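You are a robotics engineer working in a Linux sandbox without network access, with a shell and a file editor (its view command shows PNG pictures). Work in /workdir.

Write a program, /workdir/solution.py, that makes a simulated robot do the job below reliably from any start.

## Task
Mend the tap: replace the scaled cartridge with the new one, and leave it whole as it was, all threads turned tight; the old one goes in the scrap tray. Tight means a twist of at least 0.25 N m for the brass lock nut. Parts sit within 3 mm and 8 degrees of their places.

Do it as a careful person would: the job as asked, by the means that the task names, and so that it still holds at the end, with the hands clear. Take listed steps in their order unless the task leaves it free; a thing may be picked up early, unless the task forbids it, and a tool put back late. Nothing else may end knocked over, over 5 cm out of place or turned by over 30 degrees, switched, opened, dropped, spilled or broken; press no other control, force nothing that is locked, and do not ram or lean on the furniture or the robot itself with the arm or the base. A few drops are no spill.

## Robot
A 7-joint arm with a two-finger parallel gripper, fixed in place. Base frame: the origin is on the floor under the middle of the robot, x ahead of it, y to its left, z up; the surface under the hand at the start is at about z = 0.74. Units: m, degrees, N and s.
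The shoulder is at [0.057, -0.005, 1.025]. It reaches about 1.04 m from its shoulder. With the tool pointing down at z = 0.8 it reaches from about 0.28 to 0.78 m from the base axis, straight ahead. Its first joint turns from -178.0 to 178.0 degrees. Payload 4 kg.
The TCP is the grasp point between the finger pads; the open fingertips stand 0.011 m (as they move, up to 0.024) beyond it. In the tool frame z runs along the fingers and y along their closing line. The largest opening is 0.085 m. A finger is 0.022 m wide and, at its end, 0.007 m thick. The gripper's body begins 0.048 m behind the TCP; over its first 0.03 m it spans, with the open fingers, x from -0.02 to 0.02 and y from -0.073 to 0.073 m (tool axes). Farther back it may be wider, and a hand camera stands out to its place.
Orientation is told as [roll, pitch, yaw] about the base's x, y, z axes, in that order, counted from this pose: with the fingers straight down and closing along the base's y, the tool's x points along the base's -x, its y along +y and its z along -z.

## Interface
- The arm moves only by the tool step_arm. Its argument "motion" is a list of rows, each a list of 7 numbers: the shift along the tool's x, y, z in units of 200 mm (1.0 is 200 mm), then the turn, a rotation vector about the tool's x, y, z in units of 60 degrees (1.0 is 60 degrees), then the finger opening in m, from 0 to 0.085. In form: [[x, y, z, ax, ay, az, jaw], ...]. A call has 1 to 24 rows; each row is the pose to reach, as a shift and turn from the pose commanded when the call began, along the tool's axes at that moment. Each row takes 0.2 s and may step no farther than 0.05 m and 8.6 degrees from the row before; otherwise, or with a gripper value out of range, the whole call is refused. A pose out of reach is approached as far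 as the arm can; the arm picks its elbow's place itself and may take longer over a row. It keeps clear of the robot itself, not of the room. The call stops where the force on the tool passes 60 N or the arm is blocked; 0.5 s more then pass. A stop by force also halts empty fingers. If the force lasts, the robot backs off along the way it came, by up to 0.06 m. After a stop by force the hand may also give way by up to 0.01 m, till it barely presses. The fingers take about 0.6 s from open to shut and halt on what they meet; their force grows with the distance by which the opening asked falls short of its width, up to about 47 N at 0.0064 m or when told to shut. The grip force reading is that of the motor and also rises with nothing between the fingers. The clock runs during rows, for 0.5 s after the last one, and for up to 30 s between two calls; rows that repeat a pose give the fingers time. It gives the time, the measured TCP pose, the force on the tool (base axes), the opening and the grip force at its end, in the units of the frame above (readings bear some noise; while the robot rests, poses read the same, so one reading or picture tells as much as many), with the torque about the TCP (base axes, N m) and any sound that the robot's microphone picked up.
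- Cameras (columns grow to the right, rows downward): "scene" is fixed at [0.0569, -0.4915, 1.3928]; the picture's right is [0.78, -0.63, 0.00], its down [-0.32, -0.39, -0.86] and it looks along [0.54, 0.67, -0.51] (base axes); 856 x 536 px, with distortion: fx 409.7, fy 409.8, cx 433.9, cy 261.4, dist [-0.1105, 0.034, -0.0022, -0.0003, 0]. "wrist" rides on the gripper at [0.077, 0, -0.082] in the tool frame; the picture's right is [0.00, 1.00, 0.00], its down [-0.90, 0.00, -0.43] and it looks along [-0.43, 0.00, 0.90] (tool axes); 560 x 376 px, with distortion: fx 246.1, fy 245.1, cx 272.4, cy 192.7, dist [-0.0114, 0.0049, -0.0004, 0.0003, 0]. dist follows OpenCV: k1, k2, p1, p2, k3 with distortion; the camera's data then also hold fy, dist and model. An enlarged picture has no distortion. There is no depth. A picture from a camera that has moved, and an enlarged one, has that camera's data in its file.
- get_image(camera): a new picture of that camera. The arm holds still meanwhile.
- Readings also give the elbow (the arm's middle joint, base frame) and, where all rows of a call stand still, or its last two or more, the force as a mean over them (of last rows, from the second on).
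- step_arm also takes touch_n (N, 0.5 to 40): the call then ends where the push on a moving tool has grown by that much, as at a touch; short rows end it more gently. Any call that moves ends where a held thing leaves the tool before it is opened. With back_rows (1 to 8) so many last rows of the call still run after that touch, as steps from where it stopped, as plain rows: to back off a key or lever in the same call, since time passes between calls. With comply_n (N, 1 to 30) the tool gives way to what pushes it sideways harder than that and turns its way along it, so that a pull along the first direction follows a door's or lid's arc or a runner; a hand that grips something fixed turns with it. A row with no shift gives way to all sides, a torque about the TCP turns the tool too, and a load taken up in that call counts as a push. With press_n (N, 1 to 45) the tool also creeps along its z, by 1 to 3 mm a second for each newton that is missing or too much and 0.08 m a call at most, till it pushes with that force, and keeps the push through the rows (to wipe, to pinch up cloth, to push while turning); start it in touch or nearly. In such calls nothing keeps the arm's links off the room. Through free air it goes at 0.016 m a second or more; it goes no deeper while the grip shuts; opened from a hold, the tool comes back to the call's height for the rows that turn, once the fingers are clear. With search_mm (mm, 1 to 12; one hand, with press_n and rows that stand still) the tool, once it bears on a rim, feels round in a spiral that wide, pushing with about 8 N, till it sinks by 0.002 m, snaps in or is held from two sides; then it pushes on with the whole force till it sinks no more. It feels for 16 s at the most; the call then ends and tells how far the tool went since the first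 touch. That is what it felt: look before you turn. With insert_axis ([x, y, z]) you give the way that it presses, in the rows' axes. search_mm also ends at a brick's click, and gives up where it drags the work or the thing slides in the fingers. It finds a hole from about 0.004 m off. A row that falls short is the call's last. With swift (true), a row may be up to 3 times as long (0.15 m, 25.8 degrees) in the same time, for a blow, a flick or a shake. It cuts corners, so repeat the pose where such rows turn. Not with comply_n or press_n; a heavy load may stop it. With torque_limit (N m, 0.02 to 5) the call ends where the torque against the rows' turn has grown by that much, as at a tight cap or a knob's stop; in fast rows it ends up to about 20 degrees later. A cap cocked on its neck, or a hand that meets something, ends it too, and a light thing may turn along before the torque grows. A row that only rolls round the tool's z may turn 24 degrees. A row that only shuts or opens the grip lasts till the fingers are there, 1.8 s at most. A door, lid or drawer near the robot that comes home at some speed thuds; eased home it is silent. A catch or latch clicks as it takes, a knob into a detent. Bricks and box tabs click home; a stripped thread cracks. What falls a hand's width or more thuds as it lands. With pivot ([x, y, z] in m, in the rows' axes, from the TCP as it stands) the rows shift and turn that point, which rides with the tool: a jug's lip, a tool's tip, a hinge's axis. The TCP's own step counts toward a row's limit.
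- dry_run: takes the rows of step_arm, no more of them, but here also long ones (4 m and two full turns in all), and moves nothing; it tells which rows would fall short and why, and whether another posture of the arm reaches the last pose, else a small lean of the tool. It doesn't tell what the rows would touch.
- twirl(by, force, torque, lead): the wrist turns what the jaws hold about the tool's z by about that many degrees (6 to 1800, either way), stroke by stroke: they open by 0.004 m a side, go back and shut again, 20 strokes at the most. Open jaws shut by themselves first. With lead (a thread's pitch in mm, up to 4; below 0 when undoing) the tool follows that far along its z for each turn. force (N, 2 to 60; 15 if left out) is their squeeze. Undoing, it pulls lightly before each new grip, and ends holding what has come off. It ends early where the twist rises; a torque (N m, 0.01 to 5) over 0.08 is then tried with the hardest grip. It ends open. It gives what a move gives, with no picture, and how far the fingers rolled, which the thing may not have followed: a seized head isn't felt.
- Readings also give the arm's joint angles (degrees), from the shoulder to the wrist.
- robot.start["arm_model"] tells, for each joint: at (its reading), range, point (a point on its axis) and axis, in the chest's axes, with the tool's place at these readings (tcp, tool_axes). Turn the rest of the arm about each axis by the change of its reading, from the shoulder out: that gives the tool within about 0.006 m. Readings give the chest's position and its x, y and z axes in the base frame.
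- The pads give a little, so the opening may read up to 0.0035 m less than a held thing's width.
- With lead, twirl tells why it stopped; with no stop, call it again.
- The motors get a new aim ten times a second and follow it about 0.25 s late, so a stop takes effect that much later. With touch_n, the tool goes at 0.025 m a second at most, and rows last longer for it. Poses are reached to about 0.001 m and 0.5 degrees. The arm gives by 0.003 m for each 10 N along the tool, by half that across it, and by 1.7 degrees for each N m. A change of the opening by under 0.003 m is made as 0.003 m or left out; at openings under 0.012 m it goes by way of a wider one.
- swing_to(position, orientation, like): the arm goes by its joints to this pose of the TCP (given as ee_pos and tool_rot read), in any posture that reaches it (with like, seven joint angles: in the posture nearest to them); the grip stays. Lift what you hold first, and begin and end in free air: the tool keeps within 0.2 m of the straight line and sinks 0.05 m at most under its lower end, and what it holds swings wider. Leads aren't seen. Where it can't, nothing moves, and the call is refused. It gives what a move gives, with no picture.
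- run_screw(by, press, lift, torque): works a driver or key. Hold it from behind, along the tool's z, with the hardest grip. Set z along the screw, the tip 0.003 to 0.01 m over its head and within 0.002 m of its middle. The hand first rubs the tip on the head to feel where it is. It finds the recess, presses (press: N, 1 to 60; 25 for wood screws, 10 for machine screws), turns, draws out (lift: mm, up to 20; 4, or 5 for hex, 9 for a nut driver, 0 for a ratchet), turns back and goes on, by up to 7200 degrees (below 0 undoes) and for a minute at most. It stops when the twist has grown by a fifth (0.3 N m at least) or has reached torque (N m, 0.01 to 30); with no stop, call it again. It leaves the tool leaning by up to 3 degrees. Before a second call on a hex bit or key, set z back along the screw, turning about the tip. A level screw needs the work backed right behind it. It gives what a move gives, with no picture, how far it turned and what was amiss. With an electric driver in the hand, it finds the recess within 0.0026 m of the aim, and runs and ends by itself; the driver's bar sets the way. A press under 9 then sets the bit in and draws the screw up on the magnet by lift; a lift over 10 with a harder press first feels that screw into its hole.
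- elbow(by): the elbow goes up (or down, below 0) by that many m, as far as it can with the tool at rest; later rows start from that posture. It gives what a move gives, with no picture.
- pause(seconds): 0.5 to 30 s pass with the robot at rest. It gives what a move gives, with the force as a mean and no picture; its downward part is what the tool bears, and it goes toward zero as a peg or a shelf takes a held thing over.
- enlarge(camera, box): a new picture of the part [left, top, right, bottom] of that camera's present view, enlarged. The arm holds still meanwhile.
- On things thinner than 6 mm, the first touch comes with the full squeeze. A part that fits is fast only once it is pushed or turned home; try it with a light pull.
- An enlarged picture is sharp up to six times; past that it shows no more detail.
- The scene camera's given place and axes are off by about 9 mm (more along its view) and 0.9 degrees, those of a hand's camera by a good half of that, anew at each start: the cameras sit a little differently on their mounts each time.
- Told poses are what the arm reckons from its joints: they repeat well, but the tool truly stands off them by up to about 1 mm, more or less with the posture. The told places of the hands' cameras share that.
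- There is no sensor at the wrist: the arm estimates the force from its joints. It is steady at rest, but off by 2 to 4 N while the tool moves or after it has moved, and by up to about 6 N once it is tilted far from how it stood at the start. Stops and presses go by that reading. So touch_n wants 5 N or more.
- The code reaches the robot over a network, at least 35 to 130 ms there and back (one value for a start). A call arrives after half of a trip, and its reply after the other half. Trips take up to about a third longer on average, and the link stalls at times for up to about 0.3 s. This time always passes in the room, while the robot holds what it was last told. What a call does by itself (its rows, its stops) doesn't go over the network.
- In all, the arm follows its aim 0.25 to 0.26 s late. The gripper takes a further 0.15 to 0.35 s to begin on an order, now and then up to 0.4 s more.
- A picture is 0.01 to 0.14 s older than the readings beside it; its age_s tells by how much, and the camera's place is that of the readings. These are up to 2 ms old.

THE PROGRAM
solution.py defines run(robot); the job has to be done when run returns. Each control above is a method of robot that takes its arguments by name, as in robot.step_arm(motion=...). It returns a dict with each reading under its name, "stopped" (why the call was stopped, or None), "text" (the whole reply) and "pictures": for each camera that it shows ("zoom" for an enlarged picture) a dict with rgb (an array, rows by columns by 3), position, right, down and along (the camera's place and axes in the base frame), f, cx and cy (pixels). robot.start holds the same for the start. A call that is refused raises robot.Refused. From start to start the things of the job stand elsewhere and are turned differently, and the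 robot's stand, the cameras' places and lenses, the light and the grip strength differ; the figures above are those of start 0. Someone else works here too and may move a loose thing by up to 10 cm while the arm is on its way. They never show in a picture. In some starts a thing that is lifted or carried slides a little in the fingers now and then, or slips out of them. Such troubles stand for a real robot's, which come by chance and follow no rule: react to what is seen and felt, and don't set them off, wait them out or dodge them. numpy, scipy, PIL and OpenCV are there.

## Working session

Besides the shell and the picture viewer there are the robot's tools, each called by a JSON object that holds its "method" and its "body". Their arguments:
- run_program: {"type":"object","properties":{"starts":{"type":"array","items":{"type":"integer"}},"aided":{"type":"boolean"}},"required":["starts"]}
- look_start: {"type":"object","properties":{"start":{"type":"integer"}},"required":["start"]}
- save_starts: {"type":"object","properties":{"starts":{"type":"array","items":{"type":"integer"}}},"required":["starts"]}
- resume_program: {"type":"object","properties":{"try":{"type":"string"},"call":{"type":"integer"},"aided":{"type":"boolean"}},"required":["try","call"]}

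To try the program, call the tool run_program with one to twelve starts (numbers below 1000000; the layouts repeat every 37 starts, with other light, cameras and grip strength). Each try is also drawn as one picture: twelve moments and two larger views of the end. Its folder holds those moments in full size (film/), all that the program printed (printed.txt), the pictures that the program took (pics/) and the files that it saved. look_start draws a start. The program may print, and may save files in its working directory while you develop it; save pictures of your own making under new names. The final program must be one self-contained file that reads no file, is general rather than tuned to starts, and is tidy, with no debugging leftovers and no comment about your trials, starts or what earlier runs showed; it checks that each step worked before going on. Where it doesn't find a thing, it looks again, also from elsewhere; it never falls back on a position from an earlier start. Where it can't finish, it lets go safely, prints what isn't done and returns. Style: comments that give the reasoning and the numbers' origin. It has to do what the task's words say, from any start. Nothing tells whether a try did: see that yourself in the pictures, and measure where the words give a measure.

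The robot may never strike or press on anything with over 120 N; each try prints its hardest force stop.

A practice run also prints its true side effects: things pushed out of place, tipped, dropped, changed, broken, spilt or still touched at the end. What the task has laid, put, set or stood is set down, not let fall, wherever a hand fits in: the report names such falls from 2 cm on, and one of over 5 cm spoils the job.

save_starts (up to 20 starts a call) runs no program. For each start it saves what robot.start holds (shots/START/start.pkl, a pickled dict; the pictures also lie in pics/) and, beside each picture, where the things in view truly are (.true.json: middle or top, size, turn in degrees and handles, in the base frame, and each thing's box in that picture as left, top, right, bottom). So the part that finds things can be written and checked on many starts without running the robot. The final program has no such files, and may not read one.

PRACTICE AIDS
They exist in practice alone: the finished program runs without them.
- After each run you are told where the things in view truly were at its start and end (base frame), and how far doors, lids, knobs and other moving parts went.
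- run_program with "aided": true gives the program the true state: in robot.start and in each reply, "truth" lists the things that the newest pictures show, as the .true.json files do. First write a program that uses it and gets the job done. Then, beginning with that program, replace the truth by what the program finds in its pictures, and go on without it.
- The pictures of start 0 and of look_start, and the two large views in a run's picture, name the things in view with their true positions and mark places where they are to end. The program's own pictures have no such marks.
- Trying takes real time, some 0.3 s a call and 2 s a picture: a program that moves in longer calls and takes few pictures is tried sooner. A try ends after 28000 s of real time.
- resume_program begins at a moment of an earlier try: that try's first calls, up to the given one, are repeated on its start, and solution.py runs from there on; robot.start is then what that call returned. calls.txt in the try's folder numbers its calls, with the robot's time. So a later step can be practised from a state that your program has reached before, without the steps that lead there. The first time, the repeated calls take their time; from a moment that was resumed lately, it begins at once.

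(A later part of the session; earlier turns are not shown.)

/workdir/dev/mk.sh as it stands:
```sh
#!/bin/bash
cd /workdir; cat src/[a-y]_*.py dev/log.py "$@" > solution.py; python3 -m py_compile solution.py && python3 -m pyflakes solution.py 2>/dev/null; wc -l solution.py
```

```bash
cd /workdir && cut -c1-200 $(ls -d runs/* | tail -1)/log.txt | head -70
```

```text
1 grip_on_tap t21.3 n4 [695.1 150.6 210.2] [-0.2, 23.2, -179.7] F [0.57, 0.19, 1.43] Tz -0.02 op 60.4 0 q7 -18  
2 reach_down t23.8 n6 [695.5 151.0 167.9] [-0.2, 23.1, -179.7] F [0.2, -0.7, 2.3] Tz 0.16 op 60.4 0 q7 -19 {'touch_n': 7} 
3 grip_on_tap t25.6 n2 [695.3 150.3 168.0] [-0.1, 23.1, -179.8] F [0.5, -0.72, 1.98] Tz 0.17 op 42.2 45 q7 -19  
4 strain t27.4 n6 [695.3 150.3 168.0] [-0.1, 22.8, -179.7] F [5.99, 0.66, -13.22] Tz 0.17 op 42.2 44 q7 -19  
5 strain t28.9 n5 [695.5 150.3 168.2] [0.0, 22.0, -179.7] F [9.12, 2.02, -20.8] Tz 0.15 op 42.2 44 q7 -19  
6 strain t30.5 n5 [695.7 150.4 168.4] [0.3, 21.1, -179.7] F [9.43, 1.49, -21.06] Tz 0.17 op 42.2 44 q7 -19  
7 strain t32.6 n5 [695.8 150.4 168.5] [0.4, 20.4, -179.7] F [10.33, 2.35, -21.01] Tz 0.19 op 42.2 45 q7 -18  ['stops so far: 1', 'stopped in row 5: the arm was blocked; the commanded pose is now the m
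8 elbow t36.2 n0 [695.8 150.4 168.5] [0.5, 20.5, -179.7] F [4.3, -3.0, 1.6] Tz 0.13 op 42.2 44 q7 28 {'by': -0.14} ['stops so far: 1']
9 strain t37.7 n5 [695.9 150.4 168.6] [0.5, 20.1, -179.7] F [5.58, -2.62, -13.94] Tz 0.12 op 42.2 45 q7 28  ['stops so far: 1']
10 strain t39.3 n5 [696.4 149.7 191.4] [0.4, 20.4, -179.7] F [-0.25, 0.44, -0.31] Tz 0.02 op 42.2 44 q7 27  ['heard: pop', 'stops so far: 1']
11 elbow t43.1 n0 [696.4 149.4 191.2] [0.4, 20.4, -179.7] F [0.2, 0.6, -0.6] Tz -0.05 op 42.2 45 q7 -18 {'by': 0.14} ['stops so far: 1']
12 lift_clear t44.0 n2 [695.8 150.9 190.3] [0.4, 20.4, -179.7] F [-0.2, -0.3, -0.5] Tz 0.02 op 42.2 45 q7 -18  ['stops so far: 1']
   note regard [0.4873] [2.6, 0.0, -4.1] [0.0, -3.4, 0.0]
     T chrome mixer lever [0.663, 0.151, 0.919] -90.0 tilt 1 [0.902, 0.935]
14 dry every row is in reach
15 touch_down t48.3 n16 [571.8 34.9 61.5] [0.1, 22.8, -175.9] F [1.18, 0.18, 0.0] Tz 0.02 op 42.2 44 q7 -2  ['stops so far: 1']
16 touch_down t50.6 n8 [572.8 35.3 28.0] [0.1, 22.8, -175.9] F [0.8, 0.1, 3.7] Tz 0.17 op 42.2 44 q7 -2 {'touch_n': 6} ['stops so far: 1', 'stopped in row 6: the force on the tool changed by as much a
17 set_down t52.1 n2 [571.9 35.4 28.1] [0.2, 23.2, -175.8] F [1.43, -0.04, 2.92] Tz 0.15 op 60.0 0 q7 -2  ['stops so far: 1']
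18 rise t53.3 n3 [572.0 34.6 78.6] [0.2, 23.3, -175.8] F [0.7, -0.6, 0.2] Tz -0.02 op 60.0 0 q7 -2  ['stops so far: 1']
>>> lever True
19 grip_on_tap t55.6 n8 [695.2 149.7 176.4] [0.2, 23.5, -166.5] F [0.62, -0.4, -0.35] Tz 0.03 op 73.0 0 q7 -2  ['stops so far: 1']
20 reach_down t58.2 n6 [695.1 149.6 130.2] [0.2, 23.5, -166.5] F [0.4, -0.3, 1.6] Tz 0.17 op 73.0 0 q7 -2 {'touch_n': 7} ['stops so far: 1']
21 grip_on_tap t60.0 n2 [694.6 148.8 130.7] [0.0, 23.6, -166.6] F [-0.33, -1.71, 0.98] Tz 0.05 op 55.1 45 q7 -2  ['stops so far: 1']
22 strain t61.8 n6 [694.7 148.8 130.8] [-0.1, 23.4, -166.6] F [8.71, 1.01, -14.64] Tz 0.04 op 55.1 44 q7 -2  ['stops so far: 1']
23 strain t63.4 n5 [694.3 149.3 153.0] [0.0, 23.6, -166.6] F [0.7, 1.07, 0.81] Tz -0.1 op 55.1 45 q7 -2  ['heard: pop', 'stops so far: 1']
24 lift_clear t64.9 n5 [692.8 149.2 190.8] [0.0, 23.6, -166.6] F [1.4, -0.6, -0.7] Tz -0.05 op 55.1 44 q7 -2  ['stops so far: 1']
   note regard [0.5591] [0.5, -0.4, -2.0] [-0.2, 0.7, -0.0]
     T chrome dome shroud [0.698, 0.151, 0.922] -90.0 tilt 0 [0.905, 0.938]
26 dry every row is in reach
27 touch_down t69.8 n18 [477.3 224.0 60.6] [0.0, 23.9, -151.7] F [1.2, 0.45, -0.11] Tz 0.1 op 55.1 45 q7 -9  ['stops so far: 1']
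28 touch_down t72.2 n8 [477.4 224.2 25.5] [0.0, 23.9, -151.7] F [-0.4, 0.0, 1.0] Tz 0.21 op 55.1 44 q7 -9 {'touch_n': 6} ['stops so far: 1', 'stopped in row 7: the force on the tool changed by as much
29 set_down t73.5 n2 [477.4 224.2 25.5] [0.0, 23.9, -151.7] F [-0.24, 0.0, 0.57] Tz 0.2 op 73.3 0 q7 -9  ['stops so far: 1']
30 rise t74.7 n3 [477.4 223.8 75.6] [0.0, 23.9, -151.7] F [1.1, 0.3, -0.5] Tz 0.02 op 73.3 0 q7 -9  ['stops so far: 1']
>>> shroud True
```

```bash
cd /workdir && dev/mk.sh dev/main.py dev/e_tap.py
```

```text
1839 solution.py
```

{"method": "run_program", "body": {"starts": [132,133,134,135,136,137,138,139,140,141], "aided": true}}

```text
start 132: the program ran to its end; ended at 585 s after 314 calls; force stops 0; side effects: none; picture: runs/038_start132/film.png
truly, at the start (base frame, m): new cartridge middle [0.092, -0.341, 0.775], turned -170.0 degrees; chrome dome shroud middle [0.05, -0.55, 0.861], turned -180.0 degrees; chrome mixer lever middle [0.05, -0.513, 0.897], turned -180.0 degrees; scrap tray top [0.316, -0.521, 0.744], turned 175.0 degrees
truly, at the end (base frame, m): chrome dome shroud middle [0.05, -0.55, 0.861], turned -179.0 degrees; chrome mixer lever middle [0.049, -0.513, 0.897], turned -178.0 degrees; scaled cartridge middle [0.322, -0.526, 0.763], turned -153.0 degrees; scrap tray top [0.316, -0.521, 0.744], turned 175.0 degrees; scrap tray middle [0.316, -0.521, 0.755], turned 175.0 degrees
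[63] MONKEY drops old cartridge off [10. -5.  3.] [ -8. -12.]
[65] Setback: the old cartridge slipped out of the fingers.
[93] Setback: the fingers didn't find the old cartridge.
[121] Setback: the fingers didn't find the old cartridge.
[215] MONKEY drops nut on [-1. -7.  3.] [ -2. -10.]
[217] Setback: the nut slipped out of the fingers.
[314] The tap is mended, and the old cartridge is in the tray.

start 133: the program ran to its end; ended at 395 s after 205 calls; force stops 0; side effects: none; picture: runs/038_start133/film.png
truly, at the start (base frame, m): new cartridge middle [0.762, -0.032, 0.775], turned -40.0 degrees; chrome dome shroud middle [0.65, 0.1, 0.861], turned -90.0 degrees; chrome mixer lever middle [0.613, 0.1, 0.897], turned -90.0 degrees; scrap tray top [0.612, 0.338, 0.744], turned -58.0 degrees
truly, at the end (base frame, m): chrome dome shroud middle [0.65, 0.1, 0.861], turned -90.0 degrees; chrome mixer lever middle [0.613, 0.1, 0.897], turned -90.0 degrees; scaled cartridge middle [0.608, 0.335, 0.761], turned -57.0 degrees; scrap tray top [0.612, 0.338, 0.744], turned -58.0 degrees; scrap tray middle [0.612, 0.338, 0.755], turned -58.0 degrees; mixer tap leaflet middle [0.964, -0.04, 0.873], turned -95.0 degrees
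[64] MONKEY drops old cartridge off [-2.  4.  3.] [-2. 10.]
[66] Setback: the old cartridge slipped out of the fingers.
[205] The tap is mended, and the old cartridge is in the tray.

start 134: the program ran to its end; ended at 475 s after 267 calls; force stops 0; side effects: none; picture: runs/038_start134/film.png
truly, at the start (base frame, m): new cartridge middle [0.545, -0.459, 0.775], turned -85.0 degrees; chrome dome shroud middle [0.6, -0.2, 0.861], turned -90.0 degrees; chrome mixer lever middle [0.563, -0.2, 0.897], turned -90.0 degrees; scrap tray top [0.635, 0.032, 0.744], turned -108.0 degrees
truly, at the end (base frame, m): chrome dome shroud middle [0.6, -0.2, 0.861], turned -92.0 degrees; chrome mixer lever middle [0.563, -0.199, 0.897], turned -91.0 degrees; scaled cartridge middle [0.636, 0.032, 0.76], turned -86.0 degrees; scrap tray top [0.635, 0.032, 0.744], turned -108.0 degrees; scrap tray middle [0.635, 0.032, 0.755], turned -108.0 degrees; mixer tap leaflet middle [0.879, -0.361, 0.873], turned -83.0 degrees
[64] MONKEY drops old cartridge off [-6.  3.  3.] [ 4. -4.]
[66] Setback: the old cartridge slipped out of the fingers.
[131] MONKEY drops new cartridge on [-3.  1.  3.] [  3. -12.]
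[133] Setback: the new cartridge slipped out of the fingers.
[267] The tap is mended, and the old cartridge is in the tray.

start 135: the program ran to its end; ended at 713 s after 391 calls; force stops 0; side effects: none; picture: runs/038_start135/film.png
truly, at the start (base frame, m): new cartridge middle [0.686, -0.151, 0.775], turned 10.0 degrees; chrome dome shroud middle [0.75, 0.0, 0.861], turned -90.0 degrees; chrome mixer lever middle [0.713, 0.0, 0.897], turned -90.0 degrees; scrap tray top [0.707, 0.262, 0.744], turned -103.0 degrees
truly, at the end (base frame, m): chrome dome shroud middle [0.75, 0.0, 0.861], turned -93.0 degrees; chrome mixer lever middle [0.713, -0.001, 0.897], turned -89.0 degrees; scaled cartridge middle [0.71, 0.263, 0.779], turned 12.0 degrees; scrap tray top [0.707, 0.262, 0.744], turned -103.0 degrees; scrap tray middle [0.707, 0.262, 0.755], turned -103.0 degrees; mixer tap leaflet middle [1.021, -0.167, 0.873], turned -88.0 degrees
[20] MONKEY drops lever off [ 3. -4.  3.] [-4.  0.]
[22] Setback: the lever slipped out of the fingers.
[54] Setback: the fingers didn't find the lever.
[86] MONKEY drops shroud off [-5. 11.  3.] [-0.  5.]
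[88] Setback: the shroud slipped out of the fingers.
[136] MONKEY drops nut off [ 3. 13.  3.] [4. 4.]
[138] Setback: the nut slipped out of the fingers.
[204] MONKEY drops old cartridge off [-1.  4.  3.] [-1.  6.]
[206] Setback: the old cartridge slipped out of the fingers.
[253] MONKEY drops new cartridge on [0. 4. 3.] [-5. -2.]
[255] Setback: the new cartridge slipped out of the fingers.
[391] The tap is mended, and the old cartridge is in the tray.

start 136: the program ran to its end; ended at 688 s after 347 calls; force stops 0; side effects: none; picture: runs/038_start136/film.png
truly, at the start (base frame, m): new cartridge middle [0.507, -0.005, 0.775], turned 163.0 degrees; chrome dome shroud middle [0.6, 0.15, 0.861], turned -90.0 degrees; chrome mixer lever middle [0.563, 0.15, 0.897], turned -90.0 degrees; scrap tray top [0.559, 0.366, 0.744], turned -104.0 degrees
truly, at the end (base frame, m): chrome dome shroud middle [0.6, 0.15, 0.861], turned -91.0 degrees; chrome mixer lever middle [0.563, 0.151, 0.897], turned -91.0 degrees; scaled cartridge middle [0.562, 0.368, 0.779], turned 20.0 degrees; scrap tray top [0.559, 0.366, 0.744], turned -104.0 degrees; scrap tray middle [0.559, 0.366, 0.755], turned -104.0 degrees
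[30] MONKEY drops shroud off [4. 2. 3.] [-2. -3.]
[32] Setback: the shroud slipped out of the fingers.
[83] MONKEY drops nut off [-1. -2.  3.] [-8.  1.]
[85] Setback: the nut slipped out of the fingers.
[218] MONKEY drops lever on [1. 4. 3.] [8. 0.]
[220] Setback: the lever slipped out of the fingers.
[242] Setback: the lever is no longer where it was.
[347] The tap is mended, and the old cartridge is in the tray.

start 137: the program ran to its end; ended at 376 s after 187 calls; force stops 0; side effects: none; picture: runs/038_start137/film.png
truly, at the start (base frame, m): new cartridge middle [0.728, -0.155, 0.775], turned -9.0 degrees; chrome dome shroud middle [0.65, 0.0, 0.861], turned -90.0 degrees; chrome mixer lever middle [0.613, 0.0, 0.897], turned -90.0 degrees; scrap tray top [0.556, 0.198, 0.744], turned -74.0 degrees
truly, at the end (base frame, m): chrome dome shroud middle [0.65, 0.0, 0.861], turned -91.0 degrees; chrome mixer lever middle [0.613, 0.0, 0.897], turned -89.0 degrees; scaled cartridge middle [0.559, 0.199, 0.779], turned 26.0 degrees; scrap tray top [0.556, 0.198, 0.744], turned -74.0 degrees; scrap tray middle [0.556, 0.198, 0.755], turned -74.0 degrees
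[54] Setback: the nut slipped out of the fingers.
[187] The tap is mended, and the old cartridge is in the tray.

start 138: the program ran to its end; ended at 660 s after 371 calls; force stops 0; side effects: none; picture: runs/038_start138/film.png
truly, at the start (base frame, m): new cartridge middle [0.622, -0.325, 0.775], turned 107.0 degrees; chrome dome shroud middle [0.6, -0.05, 0.861], turned -90.0 degrees; chrome mixer lever middle [0.563, -0.05, 0.897], turned -90.0 degrees; scrap tray top [0.632, 0.202, 0.744], turned -79.0 degrees
truly, at the end (base frame, m): chrome dome shroud middle [0.6, -0.05, 0.861], turned -92.0 degrees; chrome mixer lever middle [0.563, -0.049, 0.897], turned -92.0 degrees; scaled cartridge middle [0.636, 0.204, 0.779], turned 25.0 degrees; scrap tray top [0.632, 0.202, 0.744], turned -79.0 degrees; scrap tray middle [0.632, 0.202, 0.755], turned -79.0 degrees; mixer tap leaflet middle [0.854, -0.277, 0.873], turned -91.0 degrees
[22] MONKEY drops lever off [-4.  5.  3.] [4. 0.]
[24] Setback: the lever slipped out of the fingers.
[47] MONKEY drops shroud off [ 6. -4.  3.] [ 6. -1.]
[49] Setback: the shroud slipped out of the fingers.
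[73] Setback: the shroud slipped out of the fingers.
[119] MONKEY drops nut off [3. 5. 3.] [-1. -0.]
[121] Setback: the nut slipped out of the fingers.
[176] Setback: the new cartridge slipped out of the fingers.
[203] Setback: the new cartridge slipped out of the fingers.
[262] Setback: the nut is no longer where it was.
[371] The tap is mended, and the old cartridge is in the tray.

start 139: the program ran to its end; ended at 971 s after 502 calls; force stops 0; side effects: none; picture: runs/038_start139/film.png
truly, at the start (base frame, m): new cartridge middle [0.503, -0.059, 0.775], turned 149.0 degrees; chrome dome shroud middle [0.65, -0.05, 0.861], turned -90.0 degrees; chrome mixer lever middle [0.613, -0.05, 0.897], turned -90.0 degrees; scrap tray top [0.623, 0.148, 0.744], turned -52.0 degrees; scrap tray middle [0.623, 0.148, 0.755], turned -52.0 degrees
truly, at the end (base frame, m): chrome dome shroud middle [0.65, -0.05, 0.861], turned -94.0 degrees; chrome mixer lever middle [0.613, -0.049, 0.897], turned -91.0 degrees; scaled cartridge middle [0.62, 0.21, 0.763], turned 110.0 degrees; scrap tray top [0.623, 0.211, 0.744], turned -49.0 degrees; scrap tray middle [0.623, 0.211, 0.755], turned -49.0 degrees
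[21] MONKEY drops lever off [ -1. -10.   3.] [-12.   0.]
[23] Setback: the lever slipped out of the fingers.
[81] MONKEY drops old cartridge off [-2.  1.  3.] [5. 6.]
[83] Setback: the old cartridge slipped out of the fingers.
[119] Setback: the hand can't reach into the tray.
[135] Setback: out of reach.
[136] Setback: out of reach.
[137] Setback: out of reach.
[148] Setback: the old cartridge slipped out of the fingers.
[220] MONKEY drops new cartridge on [-2. -7.  3.] [ 0. -1.]
[222] Setback: the new cartridge slipped out of the fingers.
[321] Setback: the shroud slipped out of the fingers.
[338] Setback: the shroud is no longer where it was.
[417] MONKEY drops lever on [4. 1. 3.] [-1.  0.]
[419] Setback: the lever slipped out of the fingers.
[502] The tap is mended, and the old cartridge is in the tray.

start 140: the program ran to its end; ended at 1120 s after 498 calls; force stops 0; side effects: none; picture: runs/038_start140/film.png
truly, at the start (base frame, m): new cartridge middle [0.554, -0.293, 0.775], turned -107.0 degrees; chrome dome shroud middle [0.65, -0.05, 0.861], turned -90.0 degrees; chrome mixer lever middle [0.613, -0.05, 0.897], turned -90.0 degrees; scrap tray top [0.609, 0.149, 0.744], turned -116.0 degrees; scrap tray middle [0.609, 0.149, 0.755], turned -116.0 degrees
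truly, at the end (base frame, m): chrome dome shroud middle [0.65, -0.05, 0.861], turned -116.0 degrees; chrome mixer lever middle [0.613, -0.05, 0.897], turned -89.0 degrees; scaled cartridge middle [0.607, 0.153, 0.779], turned -57.0 degrees; scrap tray top [0.609, 0.154, 0.744], turned -115.0 degrees; scrap tray middle [0.609, 0.154, 0.755], turned -115.0 degrees; mixer tap leaflet middle [0.888, -0.234, 0.873], turned -104.0 degrees
[20] MONKEY drops lever off [ 3. -6.  3.] [-9. -0.]
[22] Setback: the lever slipped out of the fingers.
[68] MONKEY drops shroud off [ 0. -7.  3.] [ 1. -4.]
[70] Setback: the shroud slipped out of the fingers.
[132] MONKEY drops nut off [ 3. -8.  3.] [-0.  1.]
[134] Setback: the nut slipped out of the fingers.
[187] MONKEY drops old cartridge off [2. 2. 3.] [12. -2.]
[189] Setback: the old cartridge slipped out of the fingers.
[308] MONKEY drops shroud on [-1.  5.  3.] [-4.  4.]
[310] Setback: the shroud slipped out of the fingers.
[411] Setback: the hand had no room to take the lever.
[459] MONKEY drops lever on [1. 4. 3.] [ 1. -0.]
[461] Setback: the lever slipped out of the fingers.
[498] The tap is mended, and the old cartridge is in the tray.

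start 141: the program ran to its end; ended at 842 s after 456 calls; force stops 0; side effects: none; picture: runs/038_start141/film.png
truly, at the start (base frame, m): new cartridge middle [0.486, -0.175, 0.775], turned 177.0 degrees; chrome dome shroud middle [0.6, 0.1, 0.861], turned -90.0 degrees; chrome mixer lever middle [0.563, 0.1, 0.897], turned -90.0 degrees; scrap tray top [0.486, 0.223, 0.744], turned -115.0 degrees
truly, at the end (base frame, m): chrome dome shroud middle [0.6, 0.1, 0.861], turned -93.0 degrees; chrome mixer lever middle [0.563, 0.1, 0.897], turned -89.0 degrees; scaled cartridge middle [0.485, 0.224, 0.779], turned -77.0 degrees; scrap tray top [0.478, 0.228, 0.744], turned -121.0 degrees; scrap tray middle [0.478, 0.228, 0.755], turned -121.0 degrees
[20] Setback: the lever slipped out of the fingers.
[43] MONKEY drops shroud off [-3.  4.  3.] [-6.  8.]
[45] Setback: the shroud slipped out of the fingers.
[93] Setback: the nut slipped out of the fingers.
[129] MONKEY drops old cartridge off [ 6. -0.  3.] [-7. -5.]
[131] Setback: the old cartridge slipped out of the fingers.
[181] MONKEY drops new cartridge on [10. -4.  3.] [-7. -4.]
[183] Setback: the new cartridge slipped out of the fingers.
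[303] MONKEY drops lever on [-1. -9.  3.] [7. 0.]
[305] Setback: the lever slipped out of the fingers.
[329] Setback: the lever didn't come to rest where it should.
[335] Setback: the lever didn't come to rest where it should.
[341] Setback: the lever didn't come to rest where it should.
[362] Setback: the lever slipped out of the fingers.
[389] Setback: the hand had no room to take the lever.
[456] The tap is mended, and the old cartridge is in the tray.
```

```bash
cd /workdir && cat dev/lg.sh; dev/lg.sh 038_start139 104 150 190
```

```text
#!/bin/bash
# compact view of a log: dir from to
awk -v a=${2:-0} -v b=${3:-9999} '{ if ($1 ~ /^[0-9]+$/) n=$1; if (n>=a && n<=b) print }' /workdir/runs/$1/log.txt | sed -e "s/, / /g; s/stopped in row/STOP/; s/the force on the tool changed by as much as was asked.*/touch/; s/: the commanded.*//; s/-0\.0\b/0/g; s/\b0\.0\b/0/g; s/chrome //; s/^     T/  T/" | cut -c1-${4:-200}
105 hover t209.6 n5 [479.5 155.2 138.0] [0.2 0.1 -159.6] F [-2.42 0.27 2.0] Tz -0.22 op 85.3 0 q7 -11  
   fit CARTRIDGE 0.18 [549.3 161.6 17.3] [141.5 -90.0 0] 411
107 hover t212.3 n7 [572.0 -50.0 249.1] [0.1 -0.1 179.9] F [-2.9 -0.08 1.81] Tz -0.08 op 85.3 0 q7 1  
   fit CARTRIDGE 0.51 [640.5 -60.4 119.8] [-37.5 52.8 16.6] 422
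   fit CARTRIDGE 0.05 [627.6 150.1 23.7] [1.6 -58.5 -109.1] 469
   fit CARTRIDGE 0.21 [667.4 145.0 31.9] [24.2 -76.1 21.8] 394
   fit CARTRIDGE 0.11 [562.1 155.8 8.6] [1.7 -36.9 140.2] 509
   found old cartridge True
  T scaled cartridge [0.655 -0.034 0.878] -55.0 tilt 62 [0.839 0.918]
109 hover t219.2 n3 [571.9 -49.8 249.1] [0.1 -0.1 179.9] F [-3.3 0.05 1.63] Tz -0.09 op 85.3 0 q7 1  
   fit CARTRIDGE 0.53 [640.6 -60.3 119.8] [-37.8 52.3 16.2] 424
   found old cartridge True
  T scaled cartridge [0.655 -0.034 0.878] -55.0 tilt 62 [0.839 0.918]
   fit TRAY 0.34 [624.4 213.5 0] [0 0 131.5] 2030
112 pick t224.9 n10 [663.5 -18.9 190.5] [0.1 0 60.7] F [-2.37 0.7 1.91] Tz -0.18 op 54.3 0 q7 -94  
   note look_again [0.482 317.8181] [-0.5 -0.6 0.3] [-0.3 0 -15.8]
114 reach_down t227.3 n6 [663.7 -18.3 158.2] [0.1 0 54.1] F [-2.4 0 2.1] Tz -0.03 op 54.3 0 q7 -99 {'touch_n': 7} 
115 pick t228.9 n2 [663.8 -18.3 158.5] [0 0 54.1] F [-2.5 0.11 2.27] Tz -0.05 op 24.7 38 q7 -99  
116 rise t230.1 n3 [663.0 -18.7 209.1] [0.1 0 54.0] F [-1.7 -0.3 -1.6] Tz -0.06 op 24.7 38 q7 -101  
   note regard [0.414] [-7.1 -4.4 -0.9] [-3.1 4.0 0.4]
  T scaled cartridge [0.653 -0.033 0.929] -56.0 tilt 64 [0.89 0.967]
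118 hover t234.3 n17 [523.4 175.6 189.0] [0.2 0 -159.1] F [-2.31 -0.89 0.18] Tz -0.13 op 23.9 39 q7 13  
   fit TRAY 0.39 [621.3 210.7 0] [0 0 130.0] 1198
>>> Setback: the hand can't reach into the tray.
120 recover t237.8 n4 [523.8 175.4 219.0] [0.2 0.1 -159.2] F [-0.3 0.7 1.0] Tz 0.02 op 23.9 39 q7 12 {'touch_n': 20} 
   note regard [0.4035] [5.8 5.5 2.4] [5.1 -6.4 -1.1]
  T scaled cartridge [0.541 0.182 0.939] 86.0 tilt 63 [0.9 0.977]
122 dry every row is in reach
123 touch_down t243.5 n19 [398.9 -182.1 61.6] [0 31.9 -176.0] F [-1.87 -2.07 2.94] Tz -0.07 op 23.9 39 q7 101  
124 touch_down t245.9 n8 [398.8 -182.3 26.0] [0 31.9 -176.0] F [-3.2 -2.4 2.7] Tz -0.18 op 23.9 39 q7 100 {'touch_n': 6} ['STOP 7: touch
125 set_down t247.5 n2 [398.8 -182.2 26.0] [0 31.9 -176.0] F [-2.72 -2.32 2.4] Tz -0.18 op 54.3 0 q7 100  
126 rise t248.6 n3 [399.5 -182.3 76.5] [0.1 31.9 -176.0] F [-1.4 -1.6 1.7] Tz -0.14 op 54.3 0 q7 100  
127 hover t251.8 n9 [569.3 154.8 139.6] [-0.1 -0.2 138.4] F [-1.51 -0.83 2.24] Tz -0.16 op 85.3 0 q7 88  
   fit LEVER 0.68 [625.1 104.7 27.1] [180.0 -2.0 138.0] 364
   found lever True
  T mixer lever [0.597 0.129 0.753] 49.0 tilt 177 [0.734 0.771]
129 hover t256.4 n9 [489.7 -207.5 138.8] [-0.2 0 154.2] F [-1.21 -0.92 1.01] Tz -0.09 op 85.3 0 q7 138  
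   fit SHROUD 0.71 [558.8 -240.1 0] [0 0 0.3] 298
   found shroud True
  T dome shroud [0.56 -0.241 0.756] -111.0 tilt 0 [0.74 0.772]
131 hover t260.8 n8 [381.4 57.8 138.9] [0.1 0.1 -169.7] F [-1.85 -0.67 1.15] Tz -0.1 op 85.3 0 q7 125  
   fit NUT 0.83 [457.2 70.9 0] [0 0 3.3] 264
   found nut True
  T brass lock nut [0.458 0.071 0.748] -19.0 tilt 0 [0.74 0.757]
133 hover t263.0 n6 [377.8 -143.8 139.0] [0 -0.1 156.0] F [-1.65 -0.41 0.93] Tz -0.15 op 85.3 0 q7 128  
   fit CARTRIDGE 0.35 [461.0 -173.8 17.3] [8.9 -90.0 0] 296
   found old cartridge True
  T scaled cartridge [0.427 -0.18 0.759] 97.0 tilt 90 [0.733 0.784]
135 hover t265.9 n11 [414.4 -147.5 138.7] [0 0.1 -129.8] F [-2.9 -0.4 2.6] Tz -0.16 op 85.3 0 q7 176  ['out of reach approached as far as the arm can: row 6 (row 6: joint 6 7 at its end (1 i
>>> Setback: out of reach.
136 recover t268.3 n6 [413.3 -145.1 180.4] [0.1 0.1 -130.3] F [-2.3 -1.2 0.9] Tz -0.19 op 85.3 0 q7 175 {'touch_n': 20} ['out of reach approached as far as the arm can: row 6 (row 6: joint 6
>>> Setback: out of reach.
137 recover t270.1 n6 [411.6 -143.5 205.0] [0.6 0.2 -130.3] F [-0.5 -2.1 0.7] Tz -0.27 op 85.3 0 q7 176 {'touch_n': 20} ['out of reach approached as far as the arm can: row 4 (row 4: joint 6
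>>> Setback: out of reach.
138 hover t272.4 n8 [381.0 -143.5 138.6] [0.3 -0.1 155.6] F [-1.76 0.28 1.82] Tz 0.04 op 85.3 0 q7 121  
   fit CARTRIDGE 0.32 [461.1 -173.8 17.3] [8.9 -90.0 0] 294
140 hover t274.3 n3 [357.7 -143.0 138.8] [0.3 -0.1 154.2] F [-1.34 1.66 1.74] Tz -0.07 op 85.3 0 q7 119  
   fit CARTRIDGE 0.33 [460.8 -173.7 17.3] [8.9 -90.0 0] 373
   found old cartridge True
  T scaled cartridge [0.427 -0.18 0.759] 97.0 tilt 90 [0.733 0.784]
143 pick t276.8 n4 [411.5 -181.1 69.4] [0.1 -0.2 -171.4] F [-2.72 -0.16 1.29] Tz -0.08 op 54.3 0 q7 148  
   note look_again [0.4004 298.1056] [0 -0.1 -0.1] [-0.3 0 0]
145 reach_down t279.6 n7 [410.7 -181.2 29.0] [0.1 -0.2 -171.4] F [-2.0 -1.6 3.1] Tz -0.16 op 54.3 0 q7 146 {'touch_n': 7} 
146 pick t281.1 n2 [410.8 -181.2 29.1] [0.1 -0.1 -171.8] F [-1.41 -1.14 3.22] Tz -0.08 op 23.7 38 q7 146  
147 rise t282.3 n2 [410.9 -181.5 59.1] [0.2 -0.1 -171.8] F [-1.5 1.0 -0.7] Tz -0.17 op 0 32 q7 147  ['STOP 2: the held thing left the tool; the commanded pose is now the measured one']
148 rise t283.3 n2 [410.9 -181.5 59.1] [0.1 -0.1 -171.8] F [-1.49 0.92 -0.56] Tz -0.17 op 0 31 q7 147  
>>> Setback: the old cartridge slipped out of the fingers.
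149 recover t285.9 n6 [410.7 -181.5 109.4] [0.1 -0.2 -171.8] F [-1.0 -0.8 1.1] Tz -0.09 op 0 32 q7 150 {'touch_n': 20} 
150 hover t288.4 n9 [569.8 154.2 138.2] [0 0.1 137.9] F [-1.88 -0.01 1.06] Tz -0.07 op 85.3 0 q7 88  
   fit LEVER 0.69 [625.2 104.7 27.1] [180.0 -2.0 138.0] 362
   found lever True
  T mixer lever [0.597 0.129 0.753] 49.0 tilt 177 [0.734 0.771]
```

```bash
cd /workdir && dev/lg.sh 038_start141 317 400 190 | grep -v "fit TRAY\|sightings\| dry "
```

```text
317 hover t570.6 n8 [410.5 161.5 139.4] [-0.1 0 -144.4] F [2.18 -0.09 -0.48] Tz -0.03 op 85.1 0 q7 26  
   fit LEVER 0.45 [518.0 127.9 6.6] [0 17.0 -149.7] 648
   found lever True
  T mixer lever [0.483 0.109 0.75] -60.0 tilt 17 [0.718 0.782]
319 hover t574.3 n5 [396.6 112.7 139.5] [0 0 -117.8] F [1.24 0.95 0.09] Tz -0.09 op 85.1 0 q7 54  
   fit LEVER 0.46 [518.2 128.3 6.6] [0 17.0 -149.6] 716
   found lever True
  T mixer lever [0.483 0.109 0.75] -60.0 tilt 17 [0.718 0.782]
321 pick t577.9 n6 [443.2 84.6 70.9] [0.1 16.8 -149.7] F [1.19 -1.66 -0.42] Tz 0.15 op 40.3 0 q7 67  
   note look_again [0.2827 156.7939] [0 0 0] [0 0 0]
323 reach_down t580.8 n7 [442.7 84.7 27.5] [0.1 16.7 -149.7] F [0.8 0.1 0.4] Tz 0.11 op 40.3 0 q7 69 {'touch_n': 7} 
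324 pick t582.1 n2 [442.6 84.6 27.4] [0.1 16.7 -149.7] F [0.77 0.05 0.43] Tz 0.08 op 22.1 28 q7 69  
325 rise t583.1 n2 [441.9 84.8 56.5] [-0.1 16.3 -149.6] F [1.0 -0.2 -5.0] Tz 0.18 op 22.1 28 q7 68  
   note regard [0.3237] [5.8 -0.9 -3.4] [0 4.5 0]
  T mixer lever [0.482 0.109 0.778] -59.0 tilt 15 [0.747 0.808]
327 touch_down t588.6 n17 [559.6 -87.9 104.7] [-0.4 -3.2 169.3] F [6.73 -0.45 23.56] Tz 0.06 op 22.1 27 q7 22  
328 touch_down t589.7 n8 [559.0 -88.9 98.7] [-0.3 -3.6 169.3] F [0 -0.8 -0.4] Tz -0.06 op 22.1 28 q7 22 {'touch_n': 6} ['STOP 1: touch
329 rise t590.7 n2 [558.9 -87.6 129.7] [-0.3 -3.6 169.3] F [1.0 -1.5 -1.8] Tz -0.1 op 22.1 28 q7 21  
>>> Setback: the lever didn't come to rest where it should.
330 recover t592.5 n4 [558.7 -87.9 159.3] [-0.3 -3.6 169.3] F [0.6 -1.7 -2.3] Tz -0.2 op 22.1 28 q7 20 {'touch_n': 20} 
   note regard [0.3498] [96.5 0 -27.7] [1.3 -89.0 -1.5]
  T mixer lever [0.553 -0.087 0.863] -101.0 tilt 90 [0.804 0.921]
333 touch_down t597.8 n15 [419.0 6.2 89.2] [-0.4 70.1 115.1] F [1.92 5.45 -4.85] Tz -0.53 op 22.1 27 q7 -63  
334 touch_down t600.5 n8 [419.5 5.6 39.4] [-0.3 70.4 115.3] F [0.2 4.1 -1.1] Tz -0.11 op 22.1 28 q7 -69 {'touch_n': 6} 
335 rise t601.4 n2 [419.2 5.3 69.0] [-0.4 70.0 115.1] F [2.3 3.6 -4.8] Tz -0.67 op 22.1 28 q7 -66  
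>>> Setback: the lever didn't come to rest where it should.
336 recover t603.2 n4 [419.2 5.6 98.7] [-0.4 70.0 115.1] F [2.9 3.5 -4.5] Tz -0.68 op 22.1 28 q7 -63 {'touch_n': 20} 
   note regard [0.4785] [4.0 0.7 7.6] [0 1.4 0]
  T mixer lever [0.434 -0.025 0.824] -154.0 tilt 10 [0.799 0.849]
339 touch_down t607.7 n12 [569.8 -176.7 89.3] [0 69.7 160.6] F [3.82 2.82 -2.83] Tz -0.48 op 22.1 28 q7 -56  
340 touch_down t610.4 n8 [569.9 -176.3 39.6] [0.5 70.2 161.0] F [4.2 2.8 -1.6] Tz -0.18 op 22.1 28 q7 -57 {'touch_n': 6} 
341 rise t611.4 n2 [569.4 -176.4 69.7] [0.5 70.1 161.0] F [3.4 2.0 -2.8] Tz -0.25 op 22.1 28 q7 -57  
>>> Setback: the lever didn't come to rest where it should.
342 recover t613.1 n4 [569.5 -176.5 99.4] [0.5 70.2 161.0] F [2.7 2.1 -3.2] Tz -0.52 op 22.1 28 q7 -56 {'touch_n': 20} 
   note regard [0.4261] [57.8 0.6 -40.8] [-0.1 -58.1 -0.1]
  T mixer lever [0.603 -0.188 0.825] -109.0 tilt 9 [0.8 0.85]
361 touch_down t623.3 n24 [548.0 34.7 188.3] [0.1 44.4 162.7] F [3.2 1.3 0] Tz -0.06 op 0 19 q7 -68  ['heard: thud' 'STOP 12: the held thing left the tool; the commanded pose is now the meas
362 touch_down t624.3 n2 [548.1 34.7 188.4] [0.1 44.3 162.7] F [3.25 1.38 -0.05] Tz -0.02 op 0 19 q7 -68  
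>>> Setback: the lever slipped out of the fingers.
371 hover t637.8 n7 [469.1 26.5 138.9] [0 -0.3 -176.4] F [-0.37 0.21 -1.96] Tz 0.18 op 85.1 0 q7 1  
   fit LEVER 0.37 [541.8 13.5 6.6] [0 17.0 162.8] 608
373 hover t642.8 n6 [449.1 -168.4 139.3] [-0.2 0.1 157.0] F [0.82 -1.34 -1.23] Tz -0.11 op 85.1 0 q7 7  
   fit LEVER 0.07 [437.0 -242.5 6.6] [0 17.0 97.2] 605
375 hover t648.1 n9 [435.4 179.8 139.2] [-0.1 -0.1 -154.6] F [0.37 -0.92 -1.06] Tz -0.05 op 85.1 0 q7 -3  
   fit LEVER 0.25 [476.9 178.5 24.9] [90.0 6.7 59.7] 416
377 hover t651.8 n4 [475.1 185.2 179.3] [-0.1 0 -156.1] F [0.95 -1.0 -0.81] Tz -0.16 op 85.1 0 q7 -3  
   fit LEVER 0.33 [475.2 179.3 24.9] [90.0 6.7 60.4] 510
379 hover t654.8 n4 [481.4 244.9 138.7] [0.1 0.1 179.8] F [0.57 -1.15 -1.34] Tz 0.06 op 85.1 0 q7 -24  
   fit LEVER 0.29 [475.9 178.0 20.9] [90.0 6.7 58.1] 496
381 hover t658.7 n4 [474.5 183.0 179.0] [-0.2 0 -156.1] F [1.35 -0.12 -0.62] Tz -0.08 op 85.1 0 q7 -1  
   fit LEVER 0.32 [474.9 179.4 24.9] [90.0 6.7 60.5] 512
383 hover t662.6 n10 [600.3 93.2 248.8] [0.1 0.1 -90.4] F [1.32 -2.01 0.42] Tz -0.08 op 85.1 0 q7 57  
   fit LEVER 0.3 [602.5 108.9 145.5] [12.3 6.8 174.2] 575
   fit LEVER 0.45 [541.9 13.4 0.6] [0.5 16.8 163.0] 580
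   fit LEVER 0.09 [450.9 -236.9 12.5] [38.1 12.9 103.6] 604
   fit LEVER 0.27 [513.0 184.4 87.1] [-86.8 45.6 63.0] 448
   found lever True
  T mixer lever [0.504 0.027 0.75] -108.0 tilt 17 [0.718 0.782]
386 nudge t689.5 n6 [578.3 0.9 80.9] [0 34.9 -88.5] F [0.31 -2.32 -0.02] Tz 0.06 op 0 23 q7 84  
387 reach_down t692.3 n7 [578.3 1.1 30.7] [-0.1 34.9 -88.5] F [0.8 -0.6 0.4] Tz 0.21 op 0 22 q7 86 {'touch_n': 7} 
388 nudge t696.1 n16 [503.1 1.1 31.5] [0 34.8 -88.4] F [1.6 -2.1 -0.3] Tz 0.21 op 0 23 q7 84 {'touch_n': 12} 
389 rise t699.1 n12 [578.8 0.8 81.2] [0 34.8 -88.4] F [0.8 -2.8 -0.5] Tz -0.04 op 0 23 q7 84  
>>> Setback: the hand had no room to take the lever.
390 recover t701.7 n6 [578.2 1.5 130.5] [0 34.8 -88.4] F [2.8 -3.0 -2.2] Tz 0.19 op 0 23 q7 83 {'touch_n': 20} 
391 hover t705.0 n12 [416.9 34.7 139.7] [-0.2 0 163.2] F [1.52 0.27 0.32] Tz -0.15 op 85.1 0 q7 -17  
   fit LEVER 0.45 [476.2 22.5 6.6] [0 17.0 144.4] 507
393 hover t707.6 n3 [406.0 55.4 139.3] [-0.2 0 163.3] F [1.32 -0.22 -0.24] Tz 0.01 op 85.1 0 q7 -21  
   fit LEVER 0.36 [476.0 22.4 6.6] [0 17.0 144.4] 533
```

```bash
cd /workdir && f() { dev/lg.sh $1 $2 $3 170 | grep -v "fit TRAY\|sightings\| dry "; }; f 038_start132 78 135; echo; f 038_start135 40 56; echo; f 038_start136 228 243; echo; f 038_start138 256 266
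```

```text
84 hover t176.3 n8 [138.7 -613.5 110.4] [-0.1 29.9 97.4] F [0.93 1.37 -0.85] Tz -0.06 op 85.1 0 q7 -15  
   fit CARTRIDGE 0.28 [128.1 -611.7 17.3] [100.9 -90.0 0] 323
86 hover t180.6 n13 [-95.1 -435.6 138.5] [0 -0.1 70.5] F [0.48 -0.55 -1.45] Tz 0.01 op 85.1 0 q7 -4  
   fit CARTRIDGE 0.09 [-132.6 -480.1 0] [0 0 -27.2] 376
88 hover t183.3 n6 [48.4 -473.3 248.7] [0 0.1 89.8] F [0.46 -0.25 -0.37] Tz 0.01 op 85.1 0 q7 -5  
   fit CARTRIDGE 0.43 [48.0 -545.9 119.4] [-4.9 2.8 -134.7] 370
   fit CARTRIDGE 0.26 [128.7 -612.3 14.9] [67.2 -81.6 30.7] 365
   fit CARTRIDGE 0.11 [-154.6 -467.2 22.2] [-9.7 -87.4 162.2] 413
   found old cartridge False
  T scaled cartridge [0.136 -0.647 0.759] -171.0 tilt 90 [0.733 0.784]
90 grip_on_tap t190.3 n9 [49.0 -550.1 190.3] [0.1 0.1 -0.9] F [1.6 0.36 -0.12] Tz -0.17 op 54.4 0 q7 -75  
91 reach_down t192.8 n6 [48.5 -550.5 146.8] [0.1 0.1 -0.9] F [0.9 -0.3 0.2] Tz 0.08 op 54.4 0 q7 -74 {'touch_n': 7} 
92 grip_on_tap t194.7 n2 [48.5 -550.5 147.2] [0 0.1 -0.9] F [0.89 -0.32 0.14] Tz 0.09 op 0 41 q7 -74  
93 grip_on_tap t196.3 n2 [48.6 -550.6 147.1] [0 0.1 -0.9] F [0.89 -0.3 0.16] Tz 0.08 op 53.8 0 q7 -74  
>>> Setback: the fingers didn't find the old cartridge.
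94 recover t198.9 n6 [48.2 -550.3 197.2] [0 0.1 -0.9] F [0.6 0.3 -1.4] Tz -0.05 op 53.8 0 q7 -75 {'touch_n': 20} 
95 hover t201.8 n11 [-133.9 -480.5 138.5] [0.1 -0.2 67.5] F [1.38 -0.31 -0.98] Tz -0.02 op 85.1 0 q7 2  
   fit LEVER 0.61 [-161.6 -549.8 0] [0 0 67.6] 489
   found lever True
  T mixer lever [-0.147 -0.516 0.756] 158.0 tilt 0 [0.74 0.771]
97 hover t205.2 n6 [-38.8 -285.1 138.5] [0.2 0.1 70.5] F [0.66 0.58 -0.32] Tz -0.08 op 85.1 0 q7 2  
   fit SHROUD 0.7 [-65.1 -358.0 0] [0 0 0.4] 308
   found shroud True
  T dome shroud [-0.065 -0.359 0.756] 162.0 tilt 0 [0.74 0.772]
99 hover t209.0 n7 [191.6 -271.8 138.8] [0 -0.2 115.6] F [1.04 -0.62 -0.66] Tz -0.06 op 85.1 0 q7 -6  
   fit NUT 0.83 [224.6 -341.5 0] [0 0 3.1] 271
   found nut True
  T brass lock nut [0.226 -0.341 0.748] -98.0 tilt 0 [0.74 0.757]
101 hover t211.1 n5 [84.6 -264.6 138.9] [0.3 0 95.0] F [0.77 0.13 -0.37] Tz 0.04 op 85.1 0 q7 -3  
   fit CARTRIDGE 0.75 [91.4 -341.6 0] [0 0 100.1] 290
   found new cartridge True
  T new cartridge [0.092 -0.341 0.775] -170.0 tilt 0 [0.74 0.811]
112 hover t225.7 n8 [123.9 -616.6 110.9] [0 29.8 95.8] F [0.83 1.83 -1.54] Tz -0.1 op 85.1 0 q7 -3  
   fit CARTRIDGE 0.32 [128.6 -611.6 17.3] [97.7 -90.0 0] 324
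114 hover t230.0 n13 [-93.7 -431.4 138.3] [0 -0.1 70.3] F [1.03 -0.99 -1.95] Tz 0.02 op 85.1 0 q7 2  
   fit CARTRIDGE 0.09 [-155.8 -468.0 17.3] [157.3 -90.0 0] 397
116 hover t232.9 n6 [49.6 -472.5 248.8] [0.1 -0.1 89.6] F [-0.31 -0.49 -0.52] Tz -0.03 op 85.1 0 q7 0  
   fit CARTRIDGE 0.51 [48.4 -551.4 121.2] [4.3 1.8 146.2] 296
   fit CARTRIDGE 0.3 [128.8 -612.2 15.2] [63.8 -83.2 33.9] 365
   fit CARTRIDGE 0.11 [-137.5 -474.5 16.4] [4.5 -17.3 56.2] 427
   found old cartridge False
  T scaled cartridge [0.136 -0.647 0.759] -171.0 tilt 90 [0.733 0.784]
118 grip_on_tap t239.9 n9 [48.8 -549.9 190.5] [-0.1 0.2 -1.5] F [0.26 -0.62 -0.36] Tz -0.01 op 54.4 0 q7 -74  
119 reach_down t242.5 n6 [49.0 -549.5 146.6] [-0.1 0.2 -1.5] F [0.7 -0.1 -0.4] Tz -0.07 op 54.4 0 q7 -73 {'touch_n': 7} 
120 grip_on_tap t244.7 n2 [49.0 -549.6 147.0] [-0.1 0.2 -1.5] F [0.7 -0.08 -0.48] Tz -0.07 op 0 30 q7 -73  
121 grip_on_tap t246.4 n2 [49.0 -549.6 147.0] [-0.1 0.2 -1.5] F [0.71 -0.07 -0.45] Tz -0.08 op 54.1 0 q7 -73  
>>> Setback: the fingers didn't find the old cartridge.
122 recover t249.0 n6 [48.7 -549.8 197.2] [-0.1 0.2 -1.5] F [-0.1 -0.8 -1.5] Tz -0.21 op 54.1 0 q7 -74 {'touch_n': 20} 
123 hover t251.9 n11 [-133.5 -482.1 137.9] [-0.2 -0.2 67.6] F [0.53 0.11 -1.05] Tz 0.05 op 85.1 0 q7 4  
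   fit LEVER 0.59 [-161.4 -550.1 0] [0 0 66.5] 487
   found lever True
  T mixer lever [-0.147 -0.516 0.756] 158.0 tilt 0 [0.74 0.771]
125 hover t255.6 n6 [-41.0 -285.2 138.5] [-0.1 -0.1 70.8] F [0.64 0.13 -0.54] Tz 0.01 op 85.1 0 q7 4  
   fit SHROUD 0.71 [-65.0 -358.2 0] [0 0 0.1] 307
   found shroud True
  T dome shroud [-0.065 -0.359 0.756] 162.0 tilt 0 [0.74 0.772]
127 hover t260.1 n7 [190.4 -271.6 139.6] [-0.4 0 115.9] F [-0.03 -0.96 -0.85] Tz -0.08 op 85.1 0 q7 -3  
   fit NUT 0.82 [224.5 -341.6 0] [0 0 3.7] 272
   found nut True
  T brass lock nut [0.226 -0.341 0.748] -98.0 tilt 0 [0.74 0.757]
129 hover t262.2 n5 [83.1 -264.6 139.3] [-0.3 -0.1 95.4] F [0.69 -0.75 -0.58] Tz -0.03 op 85.1 0 q7 1  
   fit CARTRIDGE 0.74 [91.4 -341.4 0] [0 0 99.8] 290
   found new cartridge True
  T new cartridge [0.092 -0.341 0.775] -170.0 tilt 0 [0.74 0.811]

47 hover t84.5 n5 [764.3 0.4 253.9] [-0.2 14.7 -180.0] F [0.99 0.4 2.42] Tz -0.06 op 85.3 0 q7 -2  
   fit LEVER 0.34 [773.8 -1.7 159.8] [3.0 20.7 -178.9] 519
   found lever True
  T mixer lever [0.718 -0.001 0.868] -91.0 tilt 66 [0.808 0.929]
50 pick t90.5 n3 [765.2 -0.2 224.6] [-0.1 20.8 172.7] F [2.07 1.22 3.36] Tz -0.04 op 60.0 0 q7 -11  
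   note look_again [0.254 390.7225] [7.0 -1.3 -7.7] [-4.4 -2.3 -0.9]
52 reach_down t93.6 n7 [761.0 -0.2 173.5] [-0.1 20.7 173.1] F [2.2 1.1 2.9] Tz -0.12 op 60.0 0 q7 -11 {'touch_n': 7} 
53 pick t95.4 n2 [761.7 -0.3 173.0] [0 20.8 173.1] F [2.74 1.34 4.27] Tz 0.02 op 0 42 q7 -11  
54 pick t97.2 n2 [761.4 -0.2 173.3] [0 20.7 173.1] F [1.68 1.76 3.87] Tz 0.04 op 60.8 0 q7 -11  ['heard: thud']
>>> Setback: the fingers didn't find the lever.
55 recover t99.7 n6 [760.9 -0.3 223.6] [0 20.7 173.1] F [2.5 1.6 2.5] Tz -0.26 op 60.4 0 q7 -10 {'touch_n': 20} 
56 hover t101.1 n3 [764.3 -0.3 254.7] [0 15.2 -179.9] F [-0.16 1.78 2.13] Tz -0.16 op 85.3 0 q7 -2  
   fit LEVER 0.47 [758.4 -1.0 147.7] [0.9 -5.0 -178.0] 420

230 hover t440.4 n6 [470.0 -5.1 139.8] [-0.2 -0.4 179.2] F [0.18 -0.07 -1.93] Tz 0.11 op 85.2 0 q7 15  
   fit LEVER 0.08 [539.5 69.7 0] [0 0 -90.7] 591
232 hover t445.1 n5 [591.2 45.0 138.8] [-0.1 -0.4 -175.5] F [-0.9 0.23 0.07] Tz 0.18 op 85.2 0 q7 12  
   fit LEVER 0.47 [634.2 51.7 27.1] [180.0 -2.0 154.0] 415
234 hover t449.4 n4 [561.2 62.3 179.2] [0 -0.1 -173.3] F [-0.46 -0.92 -0.33] Tz 0.05 op 85.2 0 q7 12  
   fit LEVER 0.3 [635.1 49.4 27.1] [180.0 -2.0 154.1] 499
236 hover t453.5 n8 [598.5 143.2 249.2] [-0.1 0 -90.4] F [-1.02 -1.11 -0.83] Tz 0.07 op 85.2 0 q7 76  
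   fit LEVER 0.36 [601.6 159.0 145.9] [10.3 7.4 174.7] 573
   fit LEVER 0.08 [559.6 40.8 11.1] [5.5 21.0 -112.5] 671
   fit LEVER 0.51 [634.5 50.1 25.3] [171.8 -18.4 156.0] 523
   found lever True
  T mixer lever [0.599 0.069 0.768] 63.0 tilt 157 [0.73 0.807]
238 hover t472.6 n8 [562.4 62.5 178.8] [-0.2 -0.2 -173.1] F [-1.76 -0.06 -1.13] Tz 0.23 op 85.2 0 q7 12  
   fit LEVER 0.31 [635.0 49.5 27.1] [180.0 -2.0 154.5] 497
   found lever True
  T mixer lever [0.599 0.069 0.768] 63.0 tilt 157 [0.73 0.807]
241 pick t476.7 n9 [638.0 47.9 62.3] [0 -30.2 154.3] F [-1.47 -0.77 -0.83] Tz 0.03 op 50.4 0 q7 -20  
   note look_again [0.104 310.1978] [-0.3 -0.1 0] [0 0 0]
>>> Setback: the lever is no longer where it was.
243 recover t479.5 n6 [631.8 47.6 112.0] [0 -30.2 154.3] F [-1.7 -0.9 -1.0] Tz 0.15 op 50.4 0 q7 -21 {'touch_n': 20} 

256 press_home t457.4 n2 [599.8 -49.3 180.4] [0.1 -0.3 -90.7] F [1.8 0.3 2.1] Tz 0.01 op 0 29 q7 76  
   note press_home ['new cartridge' 'press' False 0.0009]
257 press_home t458.4 n2 [598.9 -49.9 200.1] [-0.2 0.2 -90.7] F [-0.9 -0.3 -0.7] Tz 0.07 op 0 29 q7 78  
258 rise t459.4 n2 [598.4 -50.6 230.2] [0.1 0.2 -90.8] F [-1.3 -0.5 -0.7] Tz -0.09 op 0 29 q7 78  
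=== done put_on new cartridge True tap [600.0 -49.7 0]
259 hover t461.9 n8 [401.6 155.9 138.8] [-0.1 -0.1 -155.5] F [-0.56 0.19 0.06] Tz 0.01 op 84.9 0 q7 15  
   fit NUT 0.79 [473.0 188.5 0] [0 0 5.2] 259
   found nut True
  T brass lock nut [0.472 0.189 0.748] 5.0 tilt 0 [0.74 0.757]
261 pick t463.9 n5 [471.9 188.4 49.5] [-0.1 -0.1 -155.4] F [-0.79 -0.13 -0.39] Tz 0 op 66.0 0 q7 19  
   note look_again [0.0523 289.1949] [0 0 0] [0 0 0.1]
>>> Setback: the nut is no longer where it was.
263 recover t466.7 n6 [471.7 188.2 99.3] [-0.1 0 -155.4] F [-1.3 -0.8 -0.9] Tz -0.11 op 66.0 0 q7 16 {'touch_n': 20} 
264 hover t468.6 n6 [322.3 43.9 137.4] [-0.1 0.1 -166.4] F [-1.95 -0.36 -0.61] Tz -0.05 op 84.9 0 q7 16  
   fit LEVER 0.66 [321.2 43.5 6.6] [0 17.0 13.5] 457
   found lever True
  T mixer lever [0.36 0.053 0.75] 102.0 tilt 17 [0.718 0.782]
266 hover t472.1 n6 [377.1 -157.6 138.0] [-0.1 0.1 153.8] F [-1.1 -1.02 0.18] Tz 0 op 84.9 0 q7 25  
   fit SHROUD 0.62 [445.6 -191.3 0] [0 0 -0.5] 290
   found shroud True
  T dome shroud [0.445 -0.191 0.756] -113.0 tilt 0 [0.74 0.772]
```

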